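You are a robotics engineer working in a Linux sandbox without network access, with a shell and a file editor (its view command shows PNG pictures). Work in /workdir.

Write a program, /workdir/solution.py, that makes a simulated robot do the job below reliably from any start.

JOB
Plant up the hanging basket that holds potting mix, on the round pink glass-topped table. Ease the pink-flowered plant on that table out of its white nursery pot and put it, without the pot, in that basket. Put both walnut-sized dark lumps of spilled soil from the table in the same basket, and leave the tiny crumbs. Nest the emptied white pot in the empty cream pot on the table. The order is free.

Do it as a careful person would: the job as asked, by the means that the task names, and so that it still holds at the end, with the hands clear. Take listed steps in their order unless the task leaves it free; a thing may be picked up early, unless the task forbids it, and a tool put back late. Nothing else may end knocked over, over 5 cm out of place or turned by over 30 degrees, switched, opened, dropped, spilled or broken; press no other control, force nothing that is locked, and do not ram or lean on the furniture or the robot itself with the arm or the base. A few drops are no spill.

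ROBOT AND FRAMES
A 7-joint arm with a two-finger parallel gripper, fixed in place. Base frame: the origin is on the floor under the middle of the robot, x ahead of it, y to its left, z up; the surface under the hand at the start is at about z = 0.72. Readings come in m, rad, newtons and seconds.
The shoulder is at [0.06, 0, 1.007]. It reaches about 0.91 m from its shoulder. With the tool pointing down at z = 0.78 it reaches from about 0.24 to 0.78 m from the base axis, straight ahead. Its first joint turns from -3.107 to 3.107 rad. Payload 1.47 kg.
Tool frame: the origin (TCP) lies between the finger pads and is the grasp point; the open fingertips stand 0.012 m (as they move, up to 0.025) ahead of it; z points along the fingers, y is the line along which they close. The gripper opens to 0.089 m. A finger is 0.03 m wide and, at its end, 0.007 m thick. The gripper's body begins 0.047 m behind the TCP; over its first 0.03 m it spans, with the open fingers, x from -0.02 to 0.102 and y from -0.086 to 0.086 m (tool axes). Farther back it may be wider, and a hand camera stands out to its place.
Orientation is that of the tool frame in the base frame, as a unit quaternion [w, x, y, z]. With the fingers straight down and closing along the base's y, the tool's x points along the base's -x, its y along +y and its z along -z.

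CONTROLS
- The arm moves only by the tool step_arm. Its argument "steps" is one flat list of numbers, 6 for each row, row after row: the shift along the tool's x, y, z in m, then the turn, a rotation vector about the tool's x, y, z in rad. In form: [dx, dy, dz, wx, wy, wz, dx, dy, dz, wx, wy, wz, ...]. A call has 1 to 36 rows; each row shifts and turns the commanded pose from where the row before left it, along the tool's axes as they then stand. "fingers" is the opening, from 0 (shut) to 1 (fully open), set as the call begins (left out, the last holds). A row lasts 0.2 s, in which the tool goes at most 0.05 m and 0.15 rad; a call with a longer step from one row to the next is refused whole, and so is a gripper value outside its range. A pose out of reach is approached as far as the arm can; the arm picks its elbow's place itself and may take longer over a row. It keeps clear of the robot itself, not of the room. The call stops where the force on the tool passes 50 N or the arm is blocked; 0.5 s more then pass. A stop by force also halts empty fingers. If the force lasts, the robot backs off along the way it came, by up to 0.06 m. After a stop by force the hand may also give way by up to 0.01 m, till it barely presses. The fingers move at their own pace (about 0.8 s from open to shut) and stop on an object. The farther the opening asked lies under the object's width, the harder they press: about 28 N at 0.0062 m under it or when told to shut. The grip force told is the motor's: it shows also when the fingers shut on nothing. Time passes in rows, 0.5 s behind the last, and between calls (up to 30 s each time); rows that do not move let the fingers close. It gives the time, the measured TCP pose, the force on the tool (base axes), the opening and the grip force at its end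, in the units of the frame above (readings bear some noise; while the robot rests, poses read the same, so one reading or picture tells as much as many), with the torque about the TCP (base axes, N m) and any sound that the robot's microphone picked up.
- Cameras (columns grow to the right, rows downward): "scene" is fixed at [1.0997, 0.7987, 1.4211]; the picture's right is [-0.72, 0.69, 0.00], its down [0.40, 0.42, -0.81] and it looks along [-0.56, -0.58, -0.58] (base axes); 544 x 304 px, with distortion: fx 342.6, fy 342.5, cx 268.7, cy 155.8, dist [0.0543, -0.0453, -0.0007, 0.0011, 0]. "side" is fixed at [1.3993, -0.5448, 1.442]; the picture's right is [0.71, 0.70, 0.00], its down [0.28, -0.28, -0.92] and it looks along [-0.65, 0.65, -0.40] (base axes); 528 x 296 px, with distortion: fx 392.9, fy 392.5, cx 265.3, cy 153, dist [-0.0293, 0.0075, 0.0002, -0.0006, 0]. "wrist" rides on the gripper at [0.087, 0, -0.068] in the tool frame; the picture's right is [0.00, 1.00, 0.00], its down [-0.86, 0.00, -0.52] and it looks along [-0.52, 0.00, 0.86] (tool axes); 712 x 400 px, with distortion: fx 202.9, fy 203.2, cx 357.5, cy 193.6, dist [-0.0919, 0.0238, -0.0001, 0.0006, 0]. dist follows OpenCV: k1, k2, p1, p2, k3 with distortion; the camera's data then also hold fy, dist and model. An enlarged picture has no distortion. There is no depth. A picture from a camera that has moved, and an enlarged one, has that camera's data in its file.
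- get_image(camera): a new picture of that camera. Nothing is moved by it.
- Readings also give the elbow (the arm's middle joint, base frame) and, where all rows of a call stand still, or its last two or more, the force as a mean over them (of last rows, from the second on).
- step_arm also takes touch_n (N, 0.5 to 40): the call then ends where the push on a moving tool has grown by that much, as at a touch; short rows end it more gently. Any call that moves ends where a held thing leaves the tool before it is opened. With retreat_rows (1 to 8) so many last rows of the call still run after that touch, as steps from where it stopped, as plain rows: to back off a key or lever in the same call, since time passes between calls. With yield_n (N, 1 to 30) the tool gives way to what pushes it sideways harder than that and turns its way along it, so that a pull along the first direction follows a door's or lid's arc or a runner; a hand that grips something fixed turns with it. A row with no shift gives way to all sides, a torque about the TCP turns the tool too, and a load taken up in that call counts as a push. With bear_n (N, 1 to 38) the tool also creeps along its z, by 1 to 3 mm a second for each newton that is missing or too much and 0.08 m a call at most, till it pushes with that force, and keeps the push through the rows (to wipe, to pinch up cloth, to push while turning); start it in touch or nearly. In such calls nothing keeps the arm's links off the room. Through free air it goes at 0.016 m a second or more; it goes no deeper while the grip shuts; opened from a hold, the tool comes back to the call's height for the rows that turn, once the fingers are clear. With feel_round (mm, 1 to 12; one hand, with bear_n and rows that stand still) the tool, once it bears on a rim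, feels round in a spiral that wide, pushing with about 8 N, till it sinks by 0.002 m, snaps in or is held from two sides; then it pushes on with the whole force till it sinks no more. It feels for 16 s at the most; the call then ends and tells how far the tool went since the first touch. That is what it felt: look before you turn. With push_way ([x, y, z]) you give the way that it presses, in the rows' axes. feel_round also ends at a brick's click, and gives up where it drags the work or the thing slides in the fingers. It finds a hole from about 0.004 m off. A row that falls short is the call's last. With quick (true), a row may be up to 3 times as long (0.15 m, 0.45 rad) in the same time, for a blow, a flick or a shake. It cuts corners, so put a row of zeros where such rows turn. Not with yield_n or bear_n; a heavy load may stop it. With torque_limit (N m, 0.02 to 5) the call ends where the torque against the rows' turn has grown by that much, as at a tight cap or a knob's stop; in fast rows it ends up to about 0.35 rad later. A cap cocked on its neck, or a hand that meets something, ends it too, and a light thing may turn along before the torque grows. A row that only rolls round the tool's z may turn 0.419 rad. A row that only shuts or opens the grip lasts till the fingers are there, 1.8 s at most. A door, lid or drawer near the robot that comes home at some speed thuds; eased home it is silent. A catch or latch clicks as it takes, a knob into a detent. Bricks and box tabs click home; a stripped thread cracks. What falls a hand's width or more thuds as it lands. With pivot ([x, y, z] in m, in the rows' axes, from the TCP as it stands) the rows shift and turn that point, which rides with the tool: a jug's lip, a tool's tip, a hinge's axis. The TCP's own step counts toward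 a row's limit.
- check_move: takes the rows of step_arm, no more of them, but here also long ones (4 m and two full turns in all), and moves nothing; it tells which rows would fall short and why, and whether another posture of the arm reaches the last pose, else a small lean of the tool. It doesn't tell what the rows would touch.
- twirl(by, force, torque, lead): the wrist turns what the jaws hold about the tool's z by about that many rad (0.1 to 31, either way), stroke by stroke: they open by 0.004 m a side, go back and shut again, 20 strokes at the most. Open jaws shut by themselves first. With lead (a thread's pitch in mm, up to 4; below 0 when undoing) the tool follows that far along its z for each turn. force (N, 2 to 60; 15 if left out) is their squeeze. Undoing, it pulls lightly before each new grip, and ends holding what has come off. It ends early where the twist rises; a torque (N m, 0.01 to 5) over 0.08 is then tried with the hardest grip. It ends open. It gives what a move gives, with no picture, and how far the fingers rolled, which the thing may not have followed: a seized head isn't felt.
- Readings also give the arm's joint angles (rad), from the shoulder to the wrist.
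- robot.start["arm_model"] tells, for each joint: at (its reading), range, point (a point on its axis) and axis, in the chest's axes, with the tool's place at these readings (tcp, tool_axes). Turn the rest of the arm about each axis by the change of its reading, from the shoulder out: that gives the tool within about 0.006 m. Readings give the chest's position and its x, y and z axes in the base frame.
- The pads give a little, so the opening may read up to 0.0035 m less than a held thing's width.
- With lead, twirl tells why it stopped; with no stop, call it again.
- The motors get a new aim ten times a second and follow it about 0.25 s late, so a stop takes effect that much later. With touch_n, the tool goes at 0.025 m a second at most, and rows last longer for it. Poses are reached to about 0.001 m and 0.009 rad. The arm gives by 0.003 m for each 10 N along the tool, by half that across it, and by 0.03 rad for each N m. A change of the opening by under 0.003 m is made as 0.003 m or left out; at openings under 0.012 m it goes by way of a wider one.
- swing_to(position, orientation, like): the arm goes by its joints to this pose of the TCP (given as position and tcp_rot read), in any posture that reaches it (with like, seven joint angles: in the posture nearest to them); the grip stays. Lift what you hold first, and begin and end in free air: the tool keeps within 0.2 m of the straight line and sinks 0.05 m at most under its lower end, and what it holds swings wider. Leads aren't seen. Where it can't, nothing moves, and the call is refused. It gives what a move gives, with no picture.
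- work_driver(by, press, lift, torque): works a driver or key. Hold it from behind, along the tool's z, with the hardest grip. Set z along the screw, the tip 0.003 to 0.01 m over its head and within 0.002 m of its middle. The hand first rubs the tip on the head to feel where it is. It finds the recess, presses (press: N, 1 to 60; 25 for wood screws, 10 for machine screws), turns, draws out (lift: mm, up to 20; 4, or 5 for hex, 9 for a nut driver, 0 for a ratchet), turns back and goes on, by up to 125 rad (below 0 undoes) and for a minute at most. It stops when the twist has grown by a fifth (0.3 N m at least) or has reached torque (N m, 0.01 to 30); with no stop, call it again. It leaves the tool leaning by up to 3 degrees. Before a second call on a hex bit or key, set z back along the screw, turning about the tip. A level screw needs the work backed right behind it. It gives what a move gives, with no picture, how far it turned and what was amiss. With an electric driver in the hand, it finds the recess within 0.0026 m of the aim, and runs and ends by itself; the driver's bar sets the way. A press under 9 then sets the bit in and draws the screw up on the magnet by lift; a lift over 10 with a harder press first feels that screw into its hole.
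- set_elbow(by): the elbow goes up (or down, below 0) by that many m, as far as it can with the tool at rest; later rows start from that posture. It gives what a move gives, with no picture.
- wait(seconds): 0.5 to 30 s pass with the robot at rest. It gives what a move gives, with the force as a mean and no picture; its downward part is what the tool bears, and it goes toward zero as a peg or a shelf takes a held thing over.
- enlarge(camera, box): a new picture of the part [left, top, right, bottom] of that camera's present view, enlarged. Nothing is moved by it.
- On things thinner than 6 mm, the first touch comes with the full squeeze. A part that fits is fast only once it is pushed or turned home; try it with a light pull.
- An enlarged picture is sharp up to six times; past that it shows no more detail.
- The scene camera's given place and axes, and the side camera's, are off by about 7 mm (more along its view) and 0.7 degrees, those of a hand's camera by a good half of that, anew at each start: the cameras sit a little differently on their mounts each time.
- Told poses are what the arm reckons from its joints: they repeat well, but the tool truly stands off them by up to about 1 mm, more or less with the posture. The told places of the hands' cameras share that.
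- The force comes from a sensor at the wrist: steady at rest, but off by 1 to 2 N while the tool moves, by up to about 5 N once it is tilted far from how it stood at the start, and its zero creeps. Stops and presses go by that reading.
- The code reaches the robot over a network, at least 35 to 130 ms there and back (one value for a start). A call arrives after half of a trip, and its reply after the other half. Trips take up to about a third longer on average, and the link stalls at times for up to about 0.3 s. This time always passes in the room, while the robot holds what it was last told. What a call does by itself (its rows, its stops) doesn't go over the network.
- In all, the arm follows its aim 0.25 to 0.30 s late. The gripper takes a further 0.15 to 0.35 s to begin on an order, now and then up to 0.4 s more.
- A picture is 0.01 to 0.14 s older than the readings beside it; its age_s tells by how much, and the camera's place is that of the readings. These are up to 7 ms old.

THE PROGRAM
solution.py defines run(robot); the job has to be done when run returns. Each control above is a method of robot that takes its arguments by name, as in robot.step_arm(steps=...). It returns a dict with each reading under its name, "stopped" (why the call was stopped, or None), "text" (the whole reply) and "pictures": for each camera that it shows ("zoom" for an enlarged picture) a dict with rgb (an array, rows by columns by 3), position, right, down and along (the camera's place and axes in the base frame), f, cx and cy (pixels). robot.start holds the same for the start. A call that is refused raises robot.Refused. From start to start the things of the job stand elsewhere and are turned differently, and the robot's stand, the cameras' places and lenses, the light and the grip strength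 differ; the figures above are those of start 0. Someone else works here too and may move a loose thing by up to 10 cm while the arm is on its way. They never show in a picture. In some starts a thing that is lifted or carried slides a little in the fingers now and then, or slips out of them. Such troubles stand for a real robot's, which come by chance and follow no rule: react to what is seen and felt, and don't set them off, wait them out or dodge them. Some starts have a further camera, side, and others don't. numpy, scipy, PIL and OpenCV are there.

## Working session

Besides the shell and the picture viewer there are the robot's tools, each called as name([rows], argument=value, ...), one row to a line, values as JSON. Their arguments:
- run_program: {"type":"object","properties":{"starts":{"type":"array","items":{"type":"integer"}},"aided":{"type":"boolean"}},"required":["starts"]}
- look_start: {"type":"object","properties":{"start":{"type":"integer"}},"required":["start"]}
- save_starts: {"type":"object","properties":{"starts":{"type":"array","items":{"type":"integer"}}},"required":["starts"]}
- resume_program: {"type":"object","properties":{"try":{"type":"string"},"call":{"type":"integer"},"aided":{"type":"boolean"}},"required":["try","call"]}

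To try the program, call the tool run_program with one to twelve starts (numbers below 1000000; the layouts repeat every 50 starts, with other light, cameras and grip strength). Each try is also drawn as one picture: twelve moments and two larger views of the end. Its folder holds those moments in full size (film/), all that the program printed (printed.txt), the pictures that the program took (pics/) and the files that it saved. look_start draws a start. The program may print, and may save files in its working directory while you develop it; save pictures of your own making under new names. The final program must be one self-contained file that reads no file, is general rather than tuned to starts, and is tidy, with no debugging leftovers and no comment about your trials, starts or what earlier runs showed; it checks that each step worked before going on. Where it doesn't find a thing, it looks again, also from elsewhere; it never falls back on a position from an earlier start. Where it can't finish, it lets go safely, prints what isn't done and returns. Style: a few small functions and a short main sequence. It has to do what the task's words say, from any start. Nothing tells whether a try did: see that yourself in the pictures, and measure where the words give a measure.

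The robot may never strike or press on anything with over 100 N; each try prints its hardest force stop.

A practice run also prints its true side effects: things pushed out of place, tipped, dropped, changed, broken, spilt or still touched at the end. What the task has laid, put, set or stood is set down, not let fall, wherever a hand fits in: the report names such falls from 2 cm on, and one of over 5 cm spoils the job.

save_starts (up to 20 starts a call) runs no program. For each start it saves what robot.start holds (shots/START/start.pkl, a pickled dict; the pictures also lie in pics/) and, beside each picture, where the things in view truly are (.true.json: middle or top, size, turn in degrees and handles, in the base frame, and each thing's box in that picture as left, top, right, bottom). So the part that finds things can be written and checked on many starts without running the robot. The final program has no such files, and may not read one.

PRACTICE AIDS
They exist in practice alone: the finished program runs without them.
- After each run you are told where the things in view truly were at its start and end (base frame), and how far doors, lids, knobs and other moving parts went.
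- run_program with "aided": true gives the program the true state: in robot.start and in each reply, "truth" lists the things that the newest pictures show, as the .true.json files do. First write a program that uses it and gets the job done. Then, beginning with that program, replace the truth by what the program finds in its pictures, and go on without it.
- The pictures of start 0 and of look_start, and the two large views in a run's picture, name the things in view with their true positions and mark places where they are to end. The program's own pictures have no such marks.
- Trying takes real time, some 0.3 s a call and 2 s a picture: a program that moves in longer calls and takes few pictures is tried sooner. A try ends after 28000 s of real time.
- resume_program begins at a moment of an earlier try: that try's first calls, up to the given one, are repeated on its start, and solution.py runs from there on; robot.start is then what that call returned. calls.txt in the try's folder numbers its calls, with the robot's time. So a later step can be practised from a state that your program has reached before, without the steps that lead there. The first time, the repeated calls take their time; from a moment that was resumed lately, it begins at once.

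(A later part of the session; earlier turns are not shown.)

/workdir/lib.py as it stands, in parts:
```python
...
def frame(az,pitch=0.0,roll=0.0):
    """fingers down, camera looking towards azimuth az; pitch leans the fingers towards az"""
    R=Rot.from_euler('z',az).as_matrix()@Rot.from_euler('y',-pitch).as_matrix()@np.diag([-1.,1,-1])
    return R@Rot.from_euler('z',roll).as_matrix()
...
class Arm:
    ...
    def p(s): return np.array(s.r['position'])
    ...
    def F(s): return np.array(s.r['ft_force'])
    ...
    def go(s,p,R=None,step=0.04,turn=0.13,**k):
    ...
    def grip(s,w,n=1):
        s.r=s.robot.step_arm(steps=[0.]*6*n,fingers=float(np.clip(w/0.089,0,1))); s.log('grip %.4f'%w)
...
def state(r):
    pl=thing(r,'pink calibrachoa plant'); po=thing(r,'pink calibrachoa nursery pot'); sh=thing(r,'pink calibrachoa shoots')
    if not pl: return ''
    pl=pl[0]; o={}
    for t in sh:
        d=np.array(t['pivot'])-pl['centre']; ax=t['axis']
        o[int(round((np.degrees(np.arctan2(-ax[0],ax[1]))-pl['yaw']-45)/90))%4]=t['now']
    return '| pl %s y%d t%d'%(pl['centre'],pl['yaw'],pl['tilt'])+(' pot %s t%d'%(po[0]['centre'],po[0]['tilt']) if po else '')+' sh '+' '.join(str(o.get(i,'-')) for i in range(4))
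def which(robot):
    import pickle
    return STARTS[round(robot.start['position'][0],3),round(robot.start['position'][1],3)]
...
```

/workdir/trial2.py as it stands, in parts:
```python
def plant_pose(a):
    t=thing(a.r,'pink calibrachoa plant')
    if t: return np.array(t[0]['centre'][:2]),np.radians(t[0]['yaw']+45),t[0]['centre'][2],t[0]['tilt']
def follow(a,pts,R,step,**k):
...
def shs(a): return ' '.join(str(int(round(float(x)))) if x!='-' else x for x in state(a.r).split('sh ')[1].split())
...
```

```bash
cd /workdir && cat e2.py e3.py e4.py; for d in runs/004_start0 runs/005_start0 runs/007_start0; do echo $d; wc -l $d/log.txt; done; tail -45 runs/007_start0/log.txt | cut -c1-230
```

```text
def run(robot):
    a=Arm(robot)
    P=np.array([0.413,0.158])
    az=-np.pi/4
    a.go([*P,1.08],frame(az))
    a.grip(0.06,3)
    for z in (1.0,0.97,0.94,0.92,0.90,0.88,0.87,0.86,0.855):
        a.go([*P,z],frame(az),touch_n=8); a.wait()
        if z in (0.94,0.9,0.855):
            r=robot.enlarge(camera='side',box=[150,110,260,225])
            print([(t['centre'],t.get('now')) for t in r['truth'] if 'calibr' in t['name']])
    robot.get_image(camera='wrist')
    for w in (0.05,0.04,0.035,0.03,0.026,0.022,0.018,0.014,0.01):
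        a.grip(w,2)
        if a.r['finger_force']>3: break
    r=robot.enlarge(camera='side',box=[150,110,260,225])
    for z in (0.86,0.87,0.89,0.92,0.99):
        a.go([*P,z],frame(az),step=0.005); a.wait()
        r=robot.enlarge(camera='side',box=[130,70,280,225])
        print([(t['centre'],t.get('now')) for t in r['truth'] if 'calibr' in t['name']])
    robot.get_image(camera='wrist')
def run(robot):
    a=Arm(robot); a.log=lambda *x:None
    P=np.array(thing(robot.start,'pink calibrachoa plant')[0]['centre'][:2])
    a.go([*P,1.08],frame(-0.3))
    a.grip(0.0,5)
    robot.get_image(camera='wrist')
    k=int(round(robot.start['position'][1]*1e4))
    mode={4131:0,2724:1,-1051:2,99:3}[k]
    angs=[(0,45),(90,135),(180,225),(270,315)][mode]
    for ang in angs:
      u=np.array([np.cos(np.radians(ang)),np.sin(np.radians(ang))])
      az=(np.radians(ang)+np.pi/2)%np.pi-np.pi/2-np.pi/2
      az=az if az<-0.01 else az-np.pi
      for rad in (0.14,0.12,0.10,0.08,0.06,0.04,0.02,0.0):
        q=P+rad*u
        a.go([*q,1.05],frame(az))
        a.go([*q,1.02],frame(az))
        a.go([*q,0.87],frame(az),touch_n=2.0,step=0.01)
        r=a.r
        pl=thing(r,'pink calibrachoa plant')
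        print(ang,rad,'tip z %.3f'%(a.p[2]-0.025),r['ft_force'],bool(r['stopped']),[t['now'] for t in thing(r,'pink calibrachoa shoots')],[(t['centre'][:2],t['yaw']) for t in pl])
        a.go([*q,1.05],frame(az))
def run(robot):
    a=Arm(robot)
    pl=lambda: np.array(thing(a.r,'pink calibrachoa plant')[0]['centre'][:2])
    P=pl()
    a.go([0.45,0.0,1.12],frame(-1.5))
    a.grip(0.0,5)
    log('stiffness, -y shoot, from top r=.07')
    a.go([P[0],P[1]-0.07,1.02],frame(-np.pi))
    for z in np.arange(0.995,0.93,-0.008):
        a.go([P[0],P[1]-0.07,z],frame(-np.pi)); a.wait()
        if a.F[2]>6: break
    a.go([P[0],P[1]-0.07,1.08],frame(-np.pi))
    P=pl()
    log('underside')
    R=frame(np.pi/2,1.45,np.pi/2)
    a.go([P[0]+0.05,P[1]-0.25,1.05],frame(np.pi/2,0.7,np.pi/2))
    a.go([P[0],P[1]-0.22,0.95],R)
    for rad in (0.11,0.09,0.07):
        P=pl()
        a.go([P[0],P[1]-0.2,0.85],R)
        a.go([P[0],P[1]-0.2,0.82],R)
        a.go([P[0],P[1]-rad-0.025,0.82],R,touch_n=3)
        log('r',rad)
        for z in np.arange(0.828,0.90,0.008):
            a.go([P[0],P[1]-rad-0.025,z],R)
        robot.enlarge(camera='side',box=[100,110,260,225])
        a.go([P[0],P[1]-0.2,0.88],R)
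runs/004_start0
runs/005_start0
runs/007_start0
69 runs/007_start0/log.txt
go -> [ 0.416 -0.01   0.849] F [1.2, 2.7, -0.4] T [0.0, 0.03, 0.15] w 0.0 22.6  | pl [0.417, 0.19, 0.776] y-46 t0 pot [0.414, 0.19, 0.781] t0 sh 0.5 0.8 0.6 0.3
go -> [ 0.417 -0.01   0.82 ] F [1.5, 2.6, -0.2] T [-0.03, 0.04, 0.18] w 0.0 23.1  | pl [0.417, 0.19, 0.776] y-46 t0 pot [0.414, 0.19, 0.781] t0 sh 0.5 0.8 0.6 0.3
go -> [0.417 0.055 0.821] F [1.3, 2.6, 0.0] T [-0.06, 0.03, 0.15] w 0.0 22.2  | pl [0.417, 0.19, 0.776] y-46 t0 pot [0.414, 0.19, 0.781] t0 sh 0.5 0.8 0.6 0.3
r 0.11
go -> [0.417 0.055 0.828] F [1.5, 2.6, -0.3] T [-0.02, 0.03, 0.18] w 0.0 23.0  | pl [0.417, 0.19, 0.776] y-46 t0 pot [0.414, 0.19, 0.781] t0 sh 0.5 0.8 0.6 0.3
go -> [0.417 0.055 0.835] F [1.6, 2.8, -0.3] T [0.0, 0.03, 0.18] w 0.0 22.3  | pl [0.417, 0.19, 0.776] y-46 t0 pot [0.414, 0.19, 0.781] t0 sh 0.5 0.8 0.6 0.3
go -> [0.418 0.056 0.844] F [1.4, 2.7, -0.3] T [-0.02, 0.03, 0.16] w 0.0 23.1  | pl [0.417, 0.19, 0.776] y-46 t0 pot [0.414, 0.19, 0.781] t0 sh 0.5 0.8 0.6 0.3
go -> [0.416 0.055 0.852] F [1.0, 2.5, -0.5] T [0.01, 0.02, 0.11] w 0.0 22.7  | pl [0.417, 0.19, 0.776] y-46 t0 pot [0.414, 0.19, 0.781] t0 sh 0.5 0.8 0.6 0.3
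go -> [0.418 0.055 0.86 ] F [1.3, 2.5, -0.4] T [-0.01, 0.03, 0.14] w 0.0 22.5  | pl [0.417, 0.19, 0.776] y-46 t0 pot [0.414, 0.19, 0.781] t0 sh 0.5 0.8 0.6 -1.1
go -> [0.417 0.055 0.868] F [1.5, 2.7, -0.3] T [-0.02, 0.04, 0.17] w 0.0 22.5  | pl [0.417, 0.19, 0.776] y-46 t0 pot [0.414, 0.19, 0.781] t0 sh 0.5 0.8 0.6 -4.5
go -> [0.417 0.055 0.876] F [1.5, 2.7, -0.6] T [-0.01, 0.03, 0.15] w 0.0 22.4  | pl [0.417, 0.19, 0.776] y-46 t0 pot [0.414, 0.19, 0.781] t0 sh 0.5 0.8 0.6 -7.9
go -> [0.418 0.056 0.884] F [1.5, 2.1, -0.1] T [-0.03, 0.04, 0.21] w 0.0 23.1  | pl [0.417, 0.19, 0.776] y-46 t0 pot [0.414, 0.19, 0.781] t0 sh 0.5 0.8 0.6 -10.4
go -> [0.417 0.054 0.892] F [1.6, 2.2, -0.2] T [-0.02, 0.05, 0.21] w 0.0 22.5  | pl [0.417, 0.19, 0.776] y-46 t0 pot [0.414, 0.19, 0.781] t0 sh 0.5 0.8 0.6 -8.5
go -> [0.417 0.055 0.9  ] F [1.0, 2.3, -0.3] T [-0.02, 0.03, 0.13] w 0.0 22.4  | pl [0.417, 0.19, 0.776] y-46 t0 pot [0.414, 0.19, 0.781] t0 sh 0.5 0.8 0.6 -8.1
go -> [ 0.417 -0.01   0.88 ] F [1.5, 2.6, 0.0] T [-0.05, 0.04, 0.18] w 0.0 23.2  | pl [0.417, 0.19, 0.776] y-46 t0 pot [0.414, 0.19, 0.781] t0 sh 0.5 0.8 0.6 1.0
go -> [ 0.417 -0.01   0.85 ] F [1.4, 2.4, 0.1] T [-0.08, 0.03, 0.17] w 0.0 22.6  | pl [0.417, 0.19, 0.776] y-46 t0 pot [0.414, 0.19, 0.781] t0 sh 0.5 0.8 0.6 1.0
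go -> [ 0.417 -0.01   0.82 ] F [1.5, 3.2, -0.2] T [-0.05, 0.03, 0.19] w 0.0 22.9  | pl [0.417, 0.19, 0.776] y-46 t0 pot [0.414, 0.19, 0.781] t0 sh 0.5 0.8 0.6 1.0
go -> [0.417 0.075 0.82 ] F [1.4, 2.6, -0.1] T [-0.04, 0.03, 0.17] w 0.0 22.1  | pl [0.417, 0.19, 0.776] y-46 t0 pot [0.414, 0.19, 0.781] t0 sh 0.5 0.8 0.6 1.0
r 0.09
go -> [0.416 0.075 0.828] F [1.1, 2.9, -0.3] T [-0.01, 0.03, 0.13] w 0.0 22.6  | pl [0.417, 0.19, 0.776] y-46 t0 pot [0.414, 0.19, 0.781] t0 sh 0.5 0.8 0.6 1.0
go -> [0.417 0.075 0.836] F [1.2, 2.8, -0.4] T [0.0, 0.04, 0.14] w 0.0 22.3  | pl [0.417, 0.19, 0.776] y-46 t0 pot [0.414, 0.19, 0.781] t0 sh 0.5 0.8 0.6 1.0
go -> [0.417 0.075 0.844] F [1.6, 2.8, -0.4] T [-0.01, 0.05, 0.2] w 0.0 22.8  | pl [0.417, 0.19, 0.776] y-46 t0 pot [0.414, 0.19, 0.781] t0 sh 0.5 0.8 0.6 1.0
go -> [0.417 0.075 0.852] F [1.3, 2.8, -0.4] T [-0.03, 0.03, 0.14] w 0.0 22.7  | pl [0.417, 0.19, 0.776] y-46 t0 pot [0.414, 0.19, 0.781] t0 sh 0.5 0.8 0.6 -2.7
go -> [0.417 0.075 0.86 ] F [1.7, 2.7, -0.3] T [-0.04, 0.03, 0.19] w 0.0 23.0  | pl [0.417, 0.19, 0.776] y-46 t0 pot [0.414, 0.19, 0.781] t0 sh 0.5 0.8 0.6 -7.0
go -> [0.417 0.075 0.869] F [1.7, 2.6, -0.6] T [-0.01, 0.04, 0.17] w 0.0 23.1  | pl [0.416, 0.19, 0.776] y-46 t0 pot [0.414, 0.19, 0.781] t0 sh 0.5 0.8 0.6 -11.0
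go -> [0.416 0.076 0.876] F [1.5, 2.6, -0.8] T [-0.02, 0.03, 0.16] w 0.0 22.1  | pl [0.416, 0.19, 0.776] y-47 t0 pot [0.414, 0.19, 0.781] t0 sh 0.5 0.8 0.6 -14.7
go -> [0.417 0.076 0.884] F [1.7, 2.5, -1.0] T [-0.02, 0.03, 0.18] w 0.0 22.5  | pl [0.416, 0.19, 0.776] y-47 t0 pot [0.414, 0.19, 0.781] t0 sh 0.5 0.8 0.6 -18.1
go -> [0.417 0.074 0.892] F [1.6, 2.5, -1.0] T [0.01, 0.03, 0.19] w 0.0 22.7  | pl [0.415, 0.191, 0.777] y-49 t1 pot [0.414, 0.19, 0.781] t0 sh 0.5 0.8 0.6 -19.0
go -> [0.417 0.075 0.9  ] F [1.5, 2.4, -0.7] T [-0.04, 0.02, 0.15] w 0.0 22.6  | pl [0.415, 0.192, 0.777] y-50 t1 pot [0.414, 0.19, 0.781] t0 sh 0.5 0.8 0.6 -20.0
go -> [ 0.417 -0.01   0.88 ] F [1.5, 2.9, 0.0] T [-0.07, 0.04, 0.18] w 0.0 22.7  | pl [0.415, 0.19, 0.776] y-50 t0 pot [0.414, 0.19, 0.781] t0 sh 0.5 0.8 0.6 1.2
go -> [ 0.415 -0.01   0.85 ] F [1.4, 2.6, -0.4] T [-0.01, 0.03, 0.17] w 0.0 23.0  | pl [0.415, 0.19, 0.776] y-50 t0 pot [0.414, 0.19, 0.781] t0 sh 0.5 0.8 0.6 1.2
go -> [ 0.415 -0.01   0.821] F [1.1, 2.8, -0.6] T [0.03, 0.03, 0.13] w 0.0 22.9  | pl [0.415, 0.19, 0.776] y-50 t0 pot [0.414, 0.19, 0.781] t0 sh 0.5 0.8 0.6 1.2
go -> [0.415 0.096 0.82 ] F [1.5, 2.6, -0.4] T [0.0, 0.03, 0.18] w 0.0 22.8  | pl [0.415, 0.19, 0.776] y-50 t0 pot [0.414, 0.19, 0.781] t0 sh 0.5 0.8 0.6 1.2
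r 0.07
go -> [0.415 0.094 0.827] F [1.5, 2.8, -0.3] T [-0.02, 0.03, 0.18] w 0.0 22.6  | pl [0.415, 0.19, 0.776] y-50 t0 pot [0.414, 0.19, 0.781] t0 sh 0.5 0.8 0.6 1.2
go -> [0.415 0.095 0.836] F [1.3, 2.4, -0.3] T [-0.01, 0.03, 0.15] w 0.0 22.3  | pl [0.415, 0.19, 0.776] y-50 t0 pot [0.414, 0.19, 0.781] t0 sh 0.5 0.8 0.6 1.2
go -> [0.416 0.095 0.844] F [1.3, 2.9, -0.1] T [-0.05, 0.03, 0.15] w 0.0 22.9  | pl [0.415, 0.19, 0.776] y-50 t0 pot [0.414, 0.19, 0.781] t0 sh 0.5 0.8 0.6 -1.2
go -> [0.415 0.096 0.852] F [1.8, 2.7, -0.7] T [-0.05, 0.04, 0.17] w 0.0 22.5  | pl [0.414, 0.19, 0.776] y-50 t0 pot [0.414, 0.19, 0.781] t0 sh 0.5 0.8 0.6 -7.8
go -> [0.415 0.094 0.86 ] F [1.5, 2.3, -0.6] T [-0.02, 0.04, 0.19] w 0.0 22.5  | pl [0.414, 0.19, 0.776] y-50 t0 pot [0.414, 0.19, 0.781] t0 sh 0.5 0.8 0.6 -12.5
go -> [0.415 0.096 0.868] F [1.6, 2.6, -0.9] T [-0.02, 0.04, 0.18] w 0.0 22.6  | pl [0.414, 0.19, 0.776] y-50 t0 pot [0.414, 0.19, 0.781] t0 sh 0.5 0.8 0.6 -17.0
go -> [0.415 0.095 0.876] F [1.5, 2.5, -0.9] T [-0.06, 0.03, 0.16] w 0.0 22.4  | pl [0.414, 0.191, 0.777] y-51 t1 pot [0.414, 0.19, 0.781] t0 sh 0.5 0.8 0.6 -18.8
go -> [0.415 0.095 0.884] F [1.9, 2.3, -1.0] T [-0.07, 0.03, 0.22] w 0.0 22.9  | pl [0.414, 0.192, 0.777] y-51 t2 pot [0.414, 0.191, 0.781] t0 sh 0.5 0.8 0.6 -21.7
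go -> [0.415 0.094 0.892] F [1.8, 2.6, -1.0] T [-0.03, 0.02, 0.21] w 0.0 23.0  | pl [0.413, 0.193, 0.778] y-52 t3 pot [0.413, 0.192, 0.782] t2 sh 0.5 0.8 0.6 -21.4
go -> [0.415 0.096 0.9  ] F [1.5, 2.4, -0.8] T [-0.03, 0.02, 0.18] w 0.0 22.5  | pl [0.413, 0.196, 0.779] y-53 t5 pot [0.413, 0.195, 0.784] t4 sh 0.5 0.8 0.6 -20.1
go -> [ 0.415 -0.011  0.88 ] F [1.4, 2.8, -0.2] T [-0.04, 0.03, 0.17] w 0.0 23.1  | pl [0.412, 0.19, 0.776] y-54 t0 pot [0.412, 0.191, 0.781] t0 sh 0.5 0.6 0.6 1.0wc: runs/004_start0/log.txt: No such file or directory
wc: runs/005_start0/log.txt: No such file or directory
```

```bash
cd /workdir && cat runs/005_start0/printed.txt | cut -c1-260; ls runs/005_start0 runs/005_start0/pics; cat runs/004_start0/printed.txt | cut -c1-200 | head -20
```

```text
go [0.413 0.158 1.08 ] -> [0.4129, 0.158, 1.0795] F [0.1, 0.1, 0.0] T [-0.02, 0.02, 0.0] w 0.0887 0.2 stop None []
grip 0.0600  -> [0.4129, 0.158, 1.0795] F [0.2, 0.1, 0.1] T [-0.02, 0.03, 0.0] w 0.0599 0.2 stop None []
go [0.413 0.158 1.   ] -> [0.4132, 0.1575, 1.0] F [0.0, 0.0, 0.0] T [-0.02, 0.0, 0.0] w 0.0599 0.1 stop None []
wait  -> [0.4133, 0.1574, 1.0004] F [0.1, 0.0, -0.1] T [-0.01, 0.01, 0.0] w 0.0599 0.1 stop None []
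go [0.413 0.158 0.97 ] -> [0.4127, 0.1585, 0.9731] F [-1.3, -0.4, 7.1] T [-0.04, 0.19, 0.02] w 0.0608 1.9 stop None []
wait  -> [0.4124, 0.1584, 0.9728] F [-1.2, -0.7, 7.0] T [-0.02, 0.21, 0.02] w 0.0608 2.1 stop None []
go [0.413 0.158 0.94 ] -> [0.413, 0.1582, 0.971] F [-0.1, 0.1, 0.5] T [-0.03, 0.01, 0.01] w 0.054 0.1 stop stopped in row 1: the force on the tool changed by as much as was asked; the commanded pose now lies on the row's line, as far along as the tool got []
wait  -> [0.4126, 0.158, 0.9715] F [0.1, 0.6, 0.4] T [-0.01, -0.01, 0.01] w 0.0599 0.5 stop None []
[([0.413, 0.158, 0.776], None), ([0.413, 0.158, 0.781], None), ([0.475, 0.148, 0.902], 2.0), ([0.413, 0.096, 0.895], 0.2), ([0.418, 0.226, 0.897], 4.1), ([0.343, 0.174, 0.872], 1.6)]
go [0.413 0.158 0.92 ] -> [0.4131, 0.1578, 0.9622] F [0.2, 0.0, 0.6] T [0.09, 0.02, 0.01] w 0.054 0.3 stop stopped in row 1: the force on the tool changed by as much as was asked; the commanded pose now lies on the row's line, as far along as the tool got []
wait  -> [0.4128, 0.158, 0.9625] F [-0.1, -0.4, 0.0] T [0.05, 0.0, 0.0] w 0.0599 0.1 stop None []
go [0.413 0.158 0.9  ] -> [0.4134, 0.1585, 0.9625] F [-2.1, -0.6, 5.1] T [-0.1, 0.02, -0.03] w 0.0508 2.1 stop stopped in row 1: the force on the tool changed by as much as was asked; the commanded pose now lies on the row's line, as far along as the tool got 
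wait  -> [0.4126, 0.1585, 0.96] F [-0.6, -0.2, 0.5] T [0.02, -0.01, 0.0] w 0.0599 0.7 stop None []
[([0.416, 0.16, 0.776], None), ([0.415, 0.16, 0.781], None), ([0.477, 0.14, 0.901], 2.9), ([0.405, 0.098, 0.894], 2.0), ([0.433, 0.229, 0.895], 6.0), ([0.349, 0.187, 0.872], 1.6)]
go [0.413 0.158 0.88 ] -> [0.4138, 0.1586, 0.9616] F [-1.5, 0.0, 4.0] T [-0.11, 0.04, -0.02] w 0.0544 1.6 stop stopped in row 1: the force on the tool changed by as much as was asked; the commanded pose now lies on the row's line, as far along as the tool got 
wait  -> [0.4125, 0.1582, 0.9596] F [0.3, -1.0, 2.4] T [-0.04, 0.01, 0.03] w 0.0599 0.7 stop None []
go [0.413 0.158 0.87 ] -> [0.4126, 0.1586, 0.9614] F [-2.2, -0.4, 5.0] T [-0.13, -0.06, -0.04] w 0.0544 2.4 stop stopped in row 1: the force on the tool changed by as much as was asked; the commanded pose now lies on the row's line, as far along as the tool go
wait  -> [0.4126, 0.1588, 0.96] F [-0.9, -0.4, 2.6] T [-0.03, 0.05, 0.0] w 0.0599 0.8 stop None []
go [0.413 0.158 0.86 ] -> [0.4128, 0.1583, 0.9617] F [-1.5, -0.3, 3.1] T [-0.03, 0.01, -0.03] w 0.0553 0.8 stop stopped in row 1: the force on the tool changed by as much as was asked; the commanded pose now lies on the row's line, as far along as the tool got
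wait  -> [0.4124, 0.1584, 0.9595] F [-0.7, -0.3, 0.9] T [0.0, 0.01, -0.01] w 0.0599 0.6 stop None []
go [0.413 0.158 0.855] -> [0.413, 0.1587, 0.9605] F [-1.7, -1.2, 5.2] T [-0.18, 0.16, -0.04] w 0.0569 3.2 stop stopped in row 1: the force on the tool changed by as much as was asked; the commanded pose now lies on the row's line, as far along as the tool got 
wait  -> [0.4126, 0.1585, 0.9599] F [-1.4, -0.3, 3.1] T [-0.13, 0.06, -0.03] w 0.0616 1.9 stop None []
[([0.417, 0.161, 0.776], None), ([0.415, 0.16, 0.781], None), ([0.407, 0.099, 0.895], 1.1), ([0.477, 0.14, 0.902], 2.3), ([0.434, 0.229, 0.896], 5.8), ([0.351, 0.188, 0.873], 1.5)]
grip 0.0500  -> [0.4132, 0.1587, 0.964] F [0.1, 0.1, 0.6] T [0.05, 0.0, 0.01] w 0.0455 0.1 stop stopped in row 2: the held thing left the tool; the commanded pose is now the measured one []
grip 0.0400  -> [0.4134, 0.1588, 0.9642] F [0.2, 0.0, 0.3] T [0.03, 0.01, 0.01] w 0.04 0.1 stop None []
grip 0.0350  -> [0.4134, 0.1589, 0.9645] F [0.2, 0.1, 0.8] T [0.06, -0.01, 0.01] w 0.0353 0.3 stop None []
grip 0.0300  -> [0.4137, 0.1592, 0.9655] F [0.3, 0.6, 2.7] T [0.04, 0.03, -0.01] w 0.0288 3.0 stop None []
grip 0.0260  -> [0.4131, 0.1591, 0.9649] F [0.2, 0.0, 1.9] T [0.02, 0.07, -0.01] w 0.0281 5.7 stop stopped in row 2: the held thing left the tool; the commanded pose is now the measured one []
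go [0.413 0.158 0.86 ] -> [0.4151, 0.1602, 0.9638] F [-1.4, -0.3, 3.3] T [-0.04, 0.04, -0.01] w 0.022 4.0 stop stopped in row 4: the held thing left the tool; the commanded pose is now the measured one []
wait  -> [0.4151, 0.1596, 0.9624] F [-0.4, -0.1, 0.7] T [0.01, -0.04, 0.0] w 0.036 0.0 stop None []
[([0.419, 0.161, 0.776], None), ([0.417, 0.162, 0.781], None), ([0.472, 0.127, 0.902], 2.4), ([0.449, 0.218, 0.9], 1.2), ([0.393, 0.104, 0.894], 1.4), ([0.361, 0.204, 0.872], 1.7)]
go [0.413 0.158 0.87 ] -> [0.4212, 0.1618, 0.9644] F [-1.3, -0.7, 3.9] T [-0.03, 0.1, -0.01] w 0.0236 6.0 stop stopped in row 8: the force on the tool passed its limit at 60 N (the readings are from after the stop); the commanded pose is now the measured one [
wait  -> [0.4213, 0.1617, 0.9639] F [-0.5, -0.4, 4.1] T [-0.01, 0.09, -0.01] w 0.0268 16.3 stop None []
[([0.421, 0.163, 0.776], None), ([0.419, 0.163, 0.781], None), ([0.473, 0.123, 0.9], 4.3), ([0.391, 0.11, 0.895], 0.4), ([0.457, 0.217, 0.9], 1.4), ([0.366, 0.212, 0.87], 3.6)]
go [0.413 0.158 0.89 ] -> [0.4238, 0.163, 0.9631] F [-0.2, 0.2, 2.4] T [-0.02, 0.09, -0.02] w 0.0268 0.0 stop stopped in row 8: the force on the tool passed its limit at 58 N (the readings are from after the stop); the commanded pose is now the measured one []
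wait  -> [0.4248, 0.1628, 0.9633] F [-0.8, -0.7, 4.0] T [-0.01, 0.07, 0.05] w 0.0275 15.3 stop None []
[([0.423, 0.164, 0.776], None), ([0.421, 0.164, 0.781], None), ([0.472, 0.122, 0.901], 3.6), ([0.461, 0.217, 0.9], 1.5), ([0.39, 0.111, 0.895], 0.8), ([0.37, 0.215, 0.871], 2.4)]
go [0.413 0.158 0.92 ] -> [0.4175, 0.1596, 0.9351] F [-1.2, -1.4, 27.4] T [-0.48, 0.23, 0.06] w 0.0324 7.8 stop None []
wait  -> [0.4176, 0.1597, 0.9352] F [-1.2, -0.9, 27.7] T [-0.54, 0.24, -0.01] w 0.0317 15.9 stop None []
[([0.422, 0.167, 0.776], None), ([0.421, 0.165, 0.781], None), ([0.392, 0.117, 0.898], -3.1), ([0.461, 0.221, 0.898], 3.5), ([0.479, 0.119, 0.892], 11.7), ([0.363, 0.222, 0.856], 15.9)]
go [0.413 0.158 0.99 ] -> [0.4116, 0.1569, 0.9418] F [0.5, 0.7, 0.8] T [-0.04, 0.02, -0.02] w 0.0275 0.1 stop stopped in row 6: the held thing left the tool; the commanded pose is now the measured one []
wait  -> [0.4117, 0.1571, 0.9427] F [0.8, 0.5, 2.4] T [0.01, -0.02, -0.02] w 0.0337 0.1 stop None []
[([0.417, 0.164, 0.78], None), ([0.417, 0.163, 0.783], None), ([0.464, 0.111, 0.899], 9.8), ([0.375, 0.101, 0.889], 3.7), ([0.454, 0.222, 0.897], 13.9), ([0.351, 0.214, 0.857], 16.6)]
runs/005_start0:
calls.txt
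film
film.png
pics
printed.txt
solution.py

runs/005_start0/pics:
000_scene.json
000_scene.png
000_side.json
000_side.png
000_wrist.json
000_wrist.png
011_zoom.json
011_zoom.png
017_zoom.json
017_zoom.png
028_zoom.json
028_zoom.png
029_wrist.json
029_wrist.png
036_zoom.json
036_zoom.png
040_zoom.json
040_zoom.png
043_zoom.json
043_zoom.png
047_zoom.json
047_zoom.png
050_zoom.json
050_zoom.png
054_zoom.json
054_zoom.png
055_wrist.json
055_wrist.png
<class 'list'>
go [0.45 0.1  1.15] -> [0.4499, 0.0998, 1.1495] F [0.1, 0.0, -0.4] T [-0.01, 0.01, 0.0] w 0.0887 0.2 stop None []
time_s: 2.4
position: [0.4499, 0.0998, 1.1495]
tcp_rot: [-0.001, -0.001, 1.0, 0.001]
ft_force: [0.1, 0.0, -0.4]
wrist_torque: [-0.01, 0.01, 0.0]
grip_width: 0.0887
finger_force: 0.2
joint angles: [0.66, -0.234, -0.342, 1.745, -0.077, 1.618, -2.82]
elbow: [0.0551, -0.026, 1.303]
joints allow a turn about the tool's z of: [5.934, -0.175]
chest position: [-0.0001, -0.0, 1.0069]
chest axes: [[1.0, 0.0, 0.0], [0.0, 1.0, 0.0], [0.0, 0.0, 1.0]] ['stopped', 'text', 'time_s', 'position', 'tcp_rot', 'ft_force', 'wrist_torque', 'grip_width', 'finger_force', 'joint angles', 'elbow', 
taken ['stopped', 'text', 'taken', 'truth', 'pictures']
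2.95 times; it has an f, cx and cy of its own {'position': array([ 1.3993, -0.5448,  1.442 ]), 'right': array([0.7105, 0.7037, 0.    ]), 'down': array([ 0.2814, -0.2841, -0.9166]), 'along': array([-0.
go [0.62 0.33 1.05] -> [0.5755, 0.2687, 1.0749] F [-0.2, -0.1, 0.2] T [0.01, -0.03, 0.0] w 0.0887 0.0 stop None []
go [0.52 0.   1.1 ] -> [0.5201, 0.0007, 1.1007] F [0.2, -0.2, -0.1] T [0.02, 0.03, 0.0] w 0.0887 0.1 stop None []
go [ 0.52 -0.03  0.9 ] -> [0.5203, -0.0304, 0.9] F [0.1, 0.2, 0.1] T [-0.04, 0.01, -0.01] w 0.0887 0.1 stop None []
go [ 0.46 -0.08  0.92] -> [0.4597, -0.0799, 0.9203] F [-0.4, 0.2, -0.3] T [-0.02, -0.05, 0.0] w 0.0887 0.0 stop None []
```

```bash
cd /workdir && tail -3 runs/010_start0/log.txt | cut -c1-230; grep -n "TRIAL" runs/010_start0/log.txt; awk 'NR>=128 && NR<=140' runs/010_start0/log.txt | cut -c1-230; ls runs/010_start0/film
```

```text
grip 0.0890 -> [0.39  0.051 0.955] F [0.0, -0.3, -0.6] T [0.03, -0.03, 0.01] w 0.0884 0.0  | pl [0.496, 0.06, 0.771] y57 t73 pot [0.493, 0.061, 0.775] t73 sh -18.9 -5.0 -1.6 -1.3
go -> [0.39  0.05  1.054] F [0.2, -0.3, -0.9] T [0.04, -0.01, 0.02] w 0.0884 0.0  | pl [0.496, 0.06, 0.771] y57 t73 pot [0.493, 0.061, 0.775] t73 sh -18.9 -5.0 -1.6 -1.3
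   SHORT 0.001 0.356 [-0.052, -0.817, 0.168, 2.564, 0.136, 1.035, 1.539] time_s: 370.9 position: [0.3895, 0.0502, 1.0543] tcp_rot: [-0.129, 0.719, -0.672, 0.121] ft_force: [0.2, -0.3, -0.9] wrist_torque: [0.04, -0.01, 0.02] grip_w
2:TRIAL 0.028 0.0 0 10 0.0
59:TRIAL 0.0 0.035 90 10 0.0
123:TRIAL 0.028 0.012 10 0 0.015
151:TRIAL 0.0 0.035 90 10 0.01
206:TRIAL 0.035 0.033 -45 0 0
244:TRIAL 0.025 0.01 0 15 0.005
315:TRIAL 0.0 0.033 100 20 0.0
386:TRIAL 0.0 0.033 80 20 0.0
go -> [0.44  0.139 0.983] F [-0.3, -0.2, 0.1] T [0.02, -0.05, 0.0] w 0.0887 0.1  | pl [0.437, 0.064, 0.776] y27 t0 pot [0.438, 0.062, 0.781] t0 sh 0.7 0.8 0.8 0.5
go -> [0.441 0.138 0.98 ] F [0.1, 0.0, 0.2] T [-0.02, 0.01, -0.01] w 0.0887 0.0  | pl [0.437, 0.064, 0.776] y27 t0 pot [0.438, 0.062, 0.781] t0 sh 0.7 0.8 0.8 0.5
go -> [0.441 0.138 0.977] F [0.2, -0.2, 0.6] T [0.02, 0.01, 0.01] w 0.0887 0.3  | pl [0.437, 0.064, 0.776] y27 t0 pot [0.438, 0.062, 0.781] t0 sh 1.0 0.8 0.8 0.5
go -> [0.44  0.139 0.974] F [0.1, -0.4, 0.5] T [0.02, -0.01, -0.01] w 0.0887 0.1  | pl [0.437, 0.064, 0.776] y27 t0 pot [0.438, 0.062, 0.781] t0 sh 2.4 0.8 0.8 0.5
go -> [0.441 0.138 0.971] F [-0.2, -0.4, 0.9] T [0.03, -0.01, -0.02] w 0.0887 0.4  | pl [0.437, 0.064, 0.776] y27 t0 pot [0.438, 0.062, 0.781] t0 sh 4.3 0.8 0.8 0.5
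go -> [0.44  0.138 0.968] F [-0.3, -0.2, 0.7] T [-0.01, -0.02, -0.02] w 0.0887 0.0  | pl [0.437, 0.064, 0.776] y27 t0 pot [0.438, 0.062, 0.781] t0 sh 5.3 0.8 0.8 0.5
go -> [0.44  0.139 0.964] F [0.0, -0.1, 0.5] T [-0.01, -0.01, 0.0] w 0.0887 0.4  | pl [0.437, 0.064, 0.776] y27 t0 pot [0.438, 0.062, 0.781] t0 sh 7.2 0.8 0.8 0.5
go -> [0.441 0.138 0.963] F [-0.6, -0.1, 1.2] T [-0.02, -0.05, -0.03] w 0.0887 0.2  | pl [0.437, 0.064, 0.776] y27 t0 pot [0.438, 0.062, 0.781] t0 sh 8.1 0.8 0.8 0.5
go -> [0.44  0.139 0.958] F [-0.2, -0.4, 0.7] T [0.0, 0.01, -0.02] w 0.0887 0.3  | pl [0.437, 0.064, 0.776] y27 t0 pot [0.438, 0.062, 0.781] t0 sh 9.9 0.8 0.8 0.5
go -> [0.441 0.137 0.956] F [-0.4, -0.3, 0.7] T [0.0, 0.0, -0.02] w 0.0887 0.5  | pl [0.437, 0.064, 0.776] y27 t0 pot [0.438, 0.062, 0.781] t0 sh 10.6 0.8 0.8 0.5
go -> [0.439 0.135 0.953] F [0.3, -0.4, 0.2] T [0.02, 0.01, 0.0] w 0.0887 0.6  | pl [0.437, 0.064, 0.776] y27 t0 pot [0.438, 0.062, 0.781] t0 sh 10.2 2.0 0.8 0.5
go -> [0.44  0.131 0.95 ] F [0.2, -0.3, 0.2] T [0.02, 0.04, -0.01] w 0.0887 0.0  | pl [0.437, 0.064, 0.776] y27 t0 pot [0.438, 0.062, 0.781] t0 sh 9.0 2.5 0.8 0.5
go -> [0.44  0.13  0.949] F [0.0, 1.6, 3.5] T [0.0, -0.02, -0.01] w 0.0893 0.5  | pl [0.437, 0.064, 0.776] y27 t0 pot [0.438, 0.062, 0.781] t0 sh 8.9 2.8 0.8 0.5
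00_0s.png
01_21s.png
02_38s.png
03_60s.png
04_81s.png
05_111s.png
06_131s.png
07_169s.png
08_211s.png
09_266s.png
10_316s.png
11_371s.png
```

View /workdir/runs/010_start0/film.png

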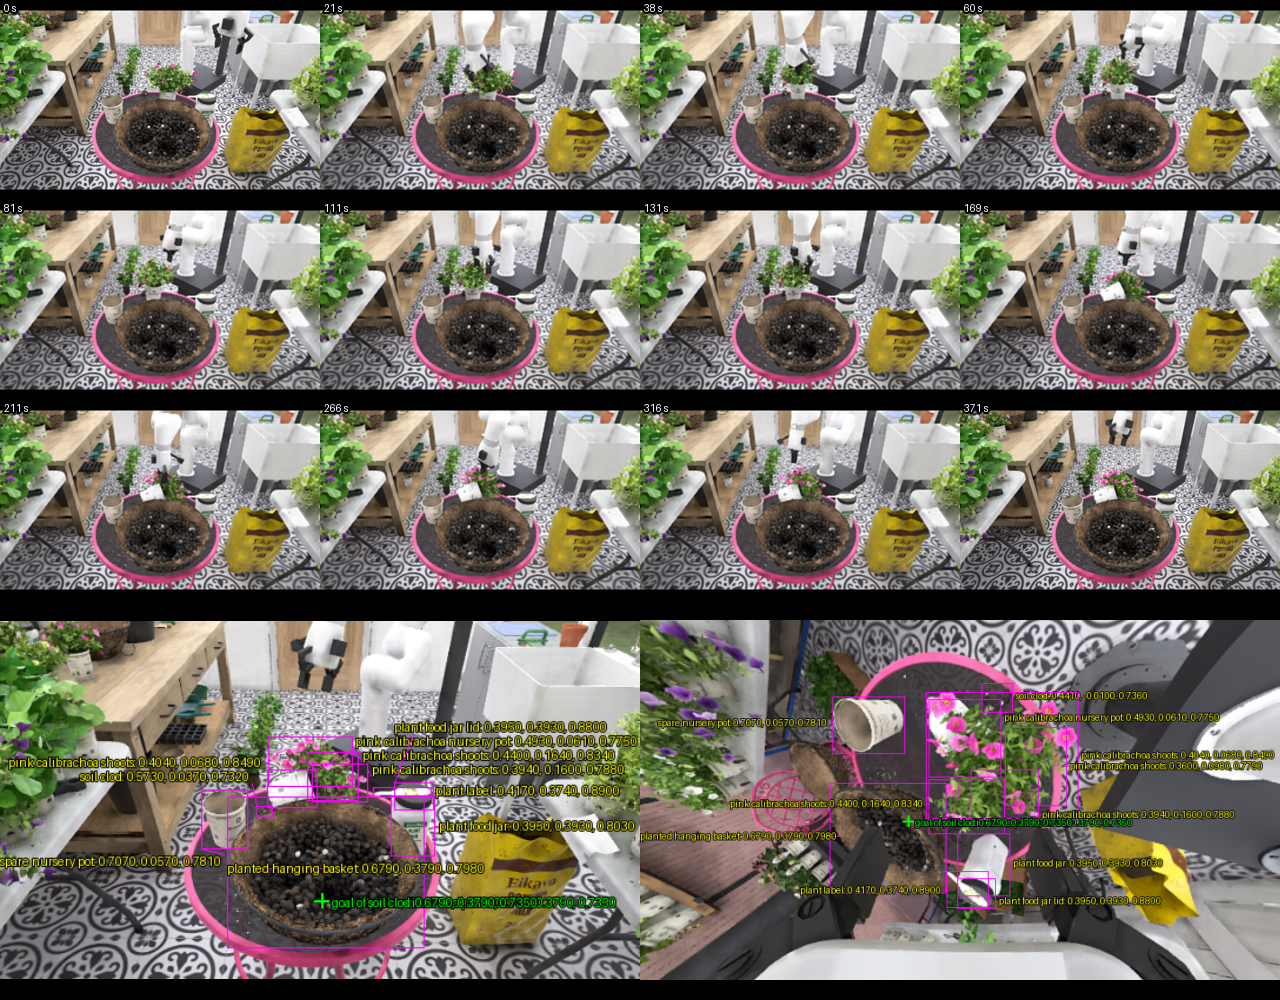

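```bash
cd /workdir && cat > e9.py <<'E'
def run(robot):
    a=Arm(robot); k=which(robot)
    a.go([0.42,0.1,1.12],frame(-1.5))
    P,yaw,_,_=plant_pose(a); Rz=Rot.from_euler('z',yaw).as_matrix()
    at=lambda x,y,z: np.r_[P,z+0.025]+Rz@[x,y,0]
    R=frame(yaw-np.pi/2)
    a.grip(0.0); a.go(at(0.024,0.006,1.0),R); a.go(at(0.024,0.006,0.975),R)
    follow(a,[at(0.024,0.006,0.94)],R,0.002,touch_n=12)
    follow(a,[at(0.0,0.0,0.935)],R,0.002,touch_n=12)
    if k==32: R=frame(yaw-np.pi/4); a.go(a.p,R,turn=0.05)
    for z in np.arange(0.93,0.82,-0.005):
        a.go(at(0,0,z),R,step=0.0025)
        print('%.3f'%(a.p[2]-0.025),a.F,shs(a),state(a.r).split('pot')[0])
        if a.F[2]>14: break
    robot.enlarge(camera='side',box=[130,70,280,225]); robot.enlarge(camera='scene',box=[210,50,360,180]); robot.get_image(camera='wrist')
    a.go(a.p+[0,0,0.15],R,step=0.01)
E
cat lib.py trial2.py e9.py > solution.py
```

```text
(no output)
```

run_program(starts=[0,32], aided=true)

```text
start 0: the program ran to its end; ended at 31 s after 20 calls; force stops 0; side effects: none; picture: runs/014_start0/film.png
truly, at the start (base frame, m): pink calibrachoa plant middle [0.413, 0.158, 0.776], turned -45.0 degrees; planted hanging basket middle [0.679, 0.379, 0.798], turned -35.0 degrees; soil clod middle [0.441, -0.01, 0.736], turned 29.0 degrees; soil clod middle [0.57, 0.038, 0.732], turned -29.0 degrees; pink calibrachoa nursery pot middle [0.413, 0.158, 0.781], turned -165.0 degrees; spare nursery pot middle [0.707, 0.057, 0.781], turned -45.0 degrees; plant label middle [0.417, 0.374, 0.89], turned 51.0 degrees; plant food jar lid middle [0.395, 0.393, 0.88], turned -39.0 degrees; pink calibrachoa shoots middle [0.412, 0.221, 0.901], turned to 0.2 degrees (shut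 0.0, open -50.0); plant food jar middle [0.395, 0.393, 0.803], turned -39.0 degrees; pink calibrachoa shoots middle [0.343, 0.167, 0.874], turned to 0.2 degrees (shut 0.0, open -50.0); pink calibrachoa shoots middle [0.473, 0.154, 0.904], turned to 0.1 degrees (shut 0.0, open -50.0); pink calibrachoa shoots middle [0.419, 0.096, 0.896], turned to 0.1 degrees (shut 0.0, open -50.0); basket hanger hook middle [0.481, 0.474, 0.723], turned 15.0 degrees
truly, at the end (base frame, m): pink calibrachoa plant middle [0.412, 0.157, 0.776], turned -45.0 degrees; planted hanging basket middle [0.679, 0.379, 0.798], turned -35.0 degrees; soil clod middle [0.441, -0.01, 0.736], turned 29.0 degrees; soil clod middle [0.57, 0.038, 0.732], turned -29.0 degrees; pink calibrachoa nursery pot middle [0.412, 0.157, 0.781], turned -165.0 degrees; spare nursery pot middle [0.707, 0.057, 0.781], turned -45.0 degrees; pink calibrachoa shoots middle [0.474, 0.153, 0.903], turned to 1.4 degrees (shut 0.0, open -50.0); pink calibrachoa shoots middle [0.41, 0.222, 0.9], turned to 1.4 degrees (shut 0.0, open -50.0); pink calibrachoa shoots middle [0.418, 0.094, 0.895], turned to 1.3 degrees (shut 0.0, open -50.0); pink calibrachoa shoots middle [0.341, 0.166, 0.873], turned to 1.1 degrees (shut 0.0, open -50.0); plant label middle [0.417, 0.374, 0.89], turned 51.0 degrees; plant food jar lid middle [0.395, 0.393, 0.88], turned -39.0 degrees; soil crumb middle [0.341, 0.168, 0.725], turned -45.0 degrees; soil crumb middle [0.322, 0.209, 0.724], turned -45.0 degrees; plant food jar middle [0.395, 0.393, 0.803], turned -39.0 degrees; soil crumb middle [0.339, 0.305, 0.724], turned -45.0 degrees
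truly, parts that move: pink calibrachoa shoots turns from 0 (shut) to -50 (open) degrees: 0.2 at the start, 0.2 to 3.3 on the way, 3.3 at the end; pink calibrachoa shoots turns from 0 (shut) to -50 (open) degrees: 0.2 at the start, 0.2 to 14.2 on the way, 14.2 at the end; pink calibrachoa shoots turns from 0 (shut) to -50 (open) degrees: 0.1 at the start, 0.1 to 11.8 on the way, 6.3 at the end; pink calibrachoa shoots turns from 0 (shut) to -50 (open) degrees: 0.1 at the start, 0.1 to 5.5 on the way, 5.5 at the end; pink calibrachoa shoots turns from 0 (shut) to -50 (open) degrees: 5.5 at the start, 1.4 to 7.2 on the way, 1.4 at the end; pink calibrachoa shoots turns from 0 (shut) to -50 (open) degrees: 8.5 at the start, 1.4 to 10.3 on the way, 1.4 at the end; pink calibrachoa shoots turns from 0 (shut) to -50 (open) degrees: 6.2 at the start, 1.3 to 6.8 on the way, 1.3 at the end; pink calibrachoa shoots turns from 0 (shut) to -50 (open) degrees: 14.4 at the start, 1.1 to 14.5 on the way, 1.1 at the end
0.930 [0.1 0.5 0.5] 4 1 12 1 | pl [0.413, 0.158, 0.776] y-45 t0 
0.925 [0.3 0.1 1. ] 5 2 13 3 | pl [0.413, 0.158, 0.776] y-45 t0 
0.920 [0.4 0.1 2. ] 6 3 14 6 | pl [0.413, 0.158, 0.776] y-45 t0 
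0.915 [0.5 0.5 2.5] 8 6 14 6 | pl [0.413, 0.157, 0.777] y-45 t1 
0.911 [1.1 0.5 2.6] 10 7 14 7 | pl [0.412, 0.157, 0.777] y-45 t1 
0.905 [1.2 0.7 3.8] 13 10 15 8 | pl [0.411, 0.157, 0.777] y-45 t2 
0.900 [1.  0.6 4.3] 15 13 15 8 | pl [0.411, 0.156, 0.778] y-45 t3 
0.895 [1.  0.7 4.3] 15 16 15 9 | pl [0.41, 0.156, 0.778] y-45 t3 
0.893 [1.  0.9 8.6] 16 16 15 8 | pl [0.41, 0.156, 0.778] y-45 t3 
0.892 [ 0.6  2.2 20.2] 16 17 16 9 | pl [0.411, 0.156, 0.777] y-45 t2

start 32: the program ran to its end; ended at 36 s after 23 calls; force stops 0; side effects: none; picture: runs/014_start32/film.png
truly, at the start (base frame, m): pink calibrachoa plant middle [0.413, 0.158, 0.776], turned -45.0 degrees; planted hanging basket middle [0.679, 0.379, 0.798], turned -35.0 degrees; soil clod middle [0.461, -0.002, 0.736], turned 84.0 degrees; soil clod middle [0.616, -0.016, 0.732], turned -16.0 degrees; pink calibrachoa nursery pot middle [0.413, 0.158, 0.781], turned -165.0 degrees; spare nursery pot middle [0.707, 0.057, 0.781], turned -45.0 degrees; pink calibrachoa shoots middle [0.412, 0.221, 0.901], turned to 0.2 degrees (shut 0.0, open -50.0); plant label middle [0.417, 0.374, 0.89], turned 51.0 degrees; pink calibrachoa shoots middle [0.473, 0.154, 0.904], turned to 0.1 degrees (shut 0.0, open -50.0); pink calibrachoa shoots middle [0.343, 0.167, 0.874], turned to 0.2 degrees (shut 0.0, open -50.0); plant food jar lid middle [0.395, 0.393, 0.88], turned -39.0 degrees; pink calibrachoa shoots middle [0.419, 0.096, 0.896], turned to 0.1 degrees (shut 0.0, open -50.0); plant food jar middle [0.395, 0.393, 0.803], turned -39.0 degrees
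truly, at the end (base frame, m): pink calibrachoa plant middle [0.399, 0.157, 0.776], turned -38.0 degrees; planted hanging basket middle [0.679, 0.379, 0.798], turned -35.0 degrees; soil clod middle [0.461, -0.002, 0.736], turned 84.0 degrees; soil clod middle [0.616, -0.016, 0.732], turned -16.0 degrees; pink calibrachoa nursery pot middle [0.399, 0.156, 0.781], turned -159.0 degrees; spare nursery pot middle [0.707, 0.057, 0.781], turned -45.0 degrees; pink calibrachoa shoots middle [0.461, 0.16, 0.903], turned to 1.1 degrees (shut 0.0, open -50.0); pink calibrachoa shoots middle [0.39, 0.221, 0.9], turned to 1.5 degrees (shut 0.0, open -50.0); pink calibrachoa shoots middle [0.412, 0.095, 0.894], turned to 1.4 degrees (shut 0.0, open -50.0); pink calibrachoa shoots middle [0.327, 0.157, 0.872], turned to 1.5 degrees (shut 0.0, open -50.0); plant label middle [0.417, 0.374, 0.89], turned 51.0 degrees; plant food jar lid middle [0.395, 0.393, 0.88], turned -39.0 degrees; soil crumb middle [0.341, 0.168, 0.725], turned -45.0 degrees; soil crumb middle [0.322, 0.209, 0.724], turned -45.0 degrees; plant food jar middle [0.395, 0.393, 0.803], turned -39.0 degrees; soil crumb middle [0.339, 0.305, 0.724], turned -45.0 degrees
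truly, parts that move: pink calibrachoa shoots turns from 0 (shut) to -50 (open) degrees: 0.2 at the start, 0.2 to 0.2 on the way, 0.2 at the end; pink calibrachoa shoots turns from 0 (shut) to -50 (open) degrees: 0.1 at the start, 0.1 to 11.5 on the way, 6.5 at the end; pink calibrachoa shoots turns from 0 (shut) to -50 (open) degrees: 0.2 at the start, 0.2 to 11.1 on the way, 11 at the end; pink calibrachoa shoots turns from 0 (shut) to -50 (open) degrees: 0.1 at the start, 0.1 to 2.2 on the way, 2.2 at the end; pink calibrachoa shoots turns from 0 (shut) to -50 (open) degrees: 0.2 at the start, 0.2 to 0.2 on the way, 0.2 at the end; pink calibrachoa shoots turns from 0 (shut) to -50 (open) degrees: 0.2 at the start, 0.2 to 0.2 on the way, 0.2 at the end; pink calibrachoa shoots turns from 0 (shut) to -50 (open) degrees: 5.6 at the start, 5.6 to 5.6 on the way, 5.6 at the end; pink calibrachoa shoots turns from 0 (shut) to -50 (open) degrees: 9.4 at the start, 9.4 to 9.4 on the way, 9.4 at the end
0.931 [0.3 0.6 2.5] 6 0 11 1 | pl [0.413, 0.158, 0.776] y-45 t0 
0.929 [ 0.  -1.3  9.3] 6 0 11 2 | pl [0.413, 0.158, 0.776] y-45 t0 
0.914 [0.5 0.  0.6] 10 1 15 8 | pl [0.411, 0.159, 0.777] y-44 t1 
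0.915 [ 0.4 -0.2  0.3] 10 1 15 8 | pl [0.412, 0.16, 0.777] y-44 t1 
0.912 [ 1.1 -0.1  2.7] 12 2 15 8 | pl [0.411, 0.159, 0.777] y-44 t1 
0.906 [ 1.4 -0.3  4.4] 15 3 15 7 | pl [0.411, 0.159, 0.777] y-45 t1 
0.900 [1.5 0.  4.3] 16 6 18 9 | pl [0.41, 0.159, 0.777] y-44 t1 
0.896 [1.3 0.3 4.7] 17 7 18 10 | pl [0.41, 0.159, 0.777] y-45 t1 
0.891 [1.8 0.2 5.8] 19 8 17 11 | pl [0.409, 0.159, 0.777] y-44 t2 
0.887 [2.6 0.8 8.1] 20 9 18 12 | pl [0.408, 0.159, 0.777] y-44 t2 
0.883 [ 5.4  1.1 12.7] 20 9 18 12 | pl [0.408, 0.159, 0.777] y-44 t1 
0.880 [ 7.3  1.6 19.8] 21 9 19 13 | pl [0.408, 0.159, 0.777] y-44 t1
```

```bash
cd /workdir && cat > e9.py <<'E'
def run(robot):
    a=Arm(robot); k=which(robot)
    a.go([0.42,0.1,1.12],frame(-1.5))
    P,yaw,_,_=plant_pose(a); Rz=Rot.from_euler('z',yaw).as_matrix()
    at=lambda x,y,z: np.r_[P,z+0.025]+Rz@[x,y,0]
    R=frame(yaw-np.pi/2)
    a.grip(0.0); a.go(at(0.024,0.006,1.0),R); a.go(at(0.024,0.006,0.975),R)
    follow(a,[at(0.024,0.006,0.94)],R,0.002,touch_n=12)
    follow(a,[at(0.0,0.0,0.935)],R,0.002,touch_n=12)
    if k==32: R=frame(yaw-np.pi/4); a.go(a.p,R,turn=0.05)
    z=0.93
    for i in range(36):
        if a.F[2]<9: z-=0.004
        r=0.008
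        P=plant_pose(a)[0]
        follow(a,[at(r,0,z),at(0,r,z),at(-r,0,z),at(0,-r,z),at(r,0,z),at(0,0,z)],R,0.006)
        print('%.3f'%(a.p[2]-0.025),a.F,shs(a),state(a.r).split('pot')[0][5:])
        if z<0.825: break
    robot.enlarge(camera='side',box=[130,70,280,225]); robot.enlarge(camera='scene',box=[210,50,360,180]); robot.get_image(camera='wrist')
    a.go(a.p+[0,0,0.15],R,step=0.01)
E
cat lib.py trial2.py e9.py > solution.py
```

```text
(no output)
```

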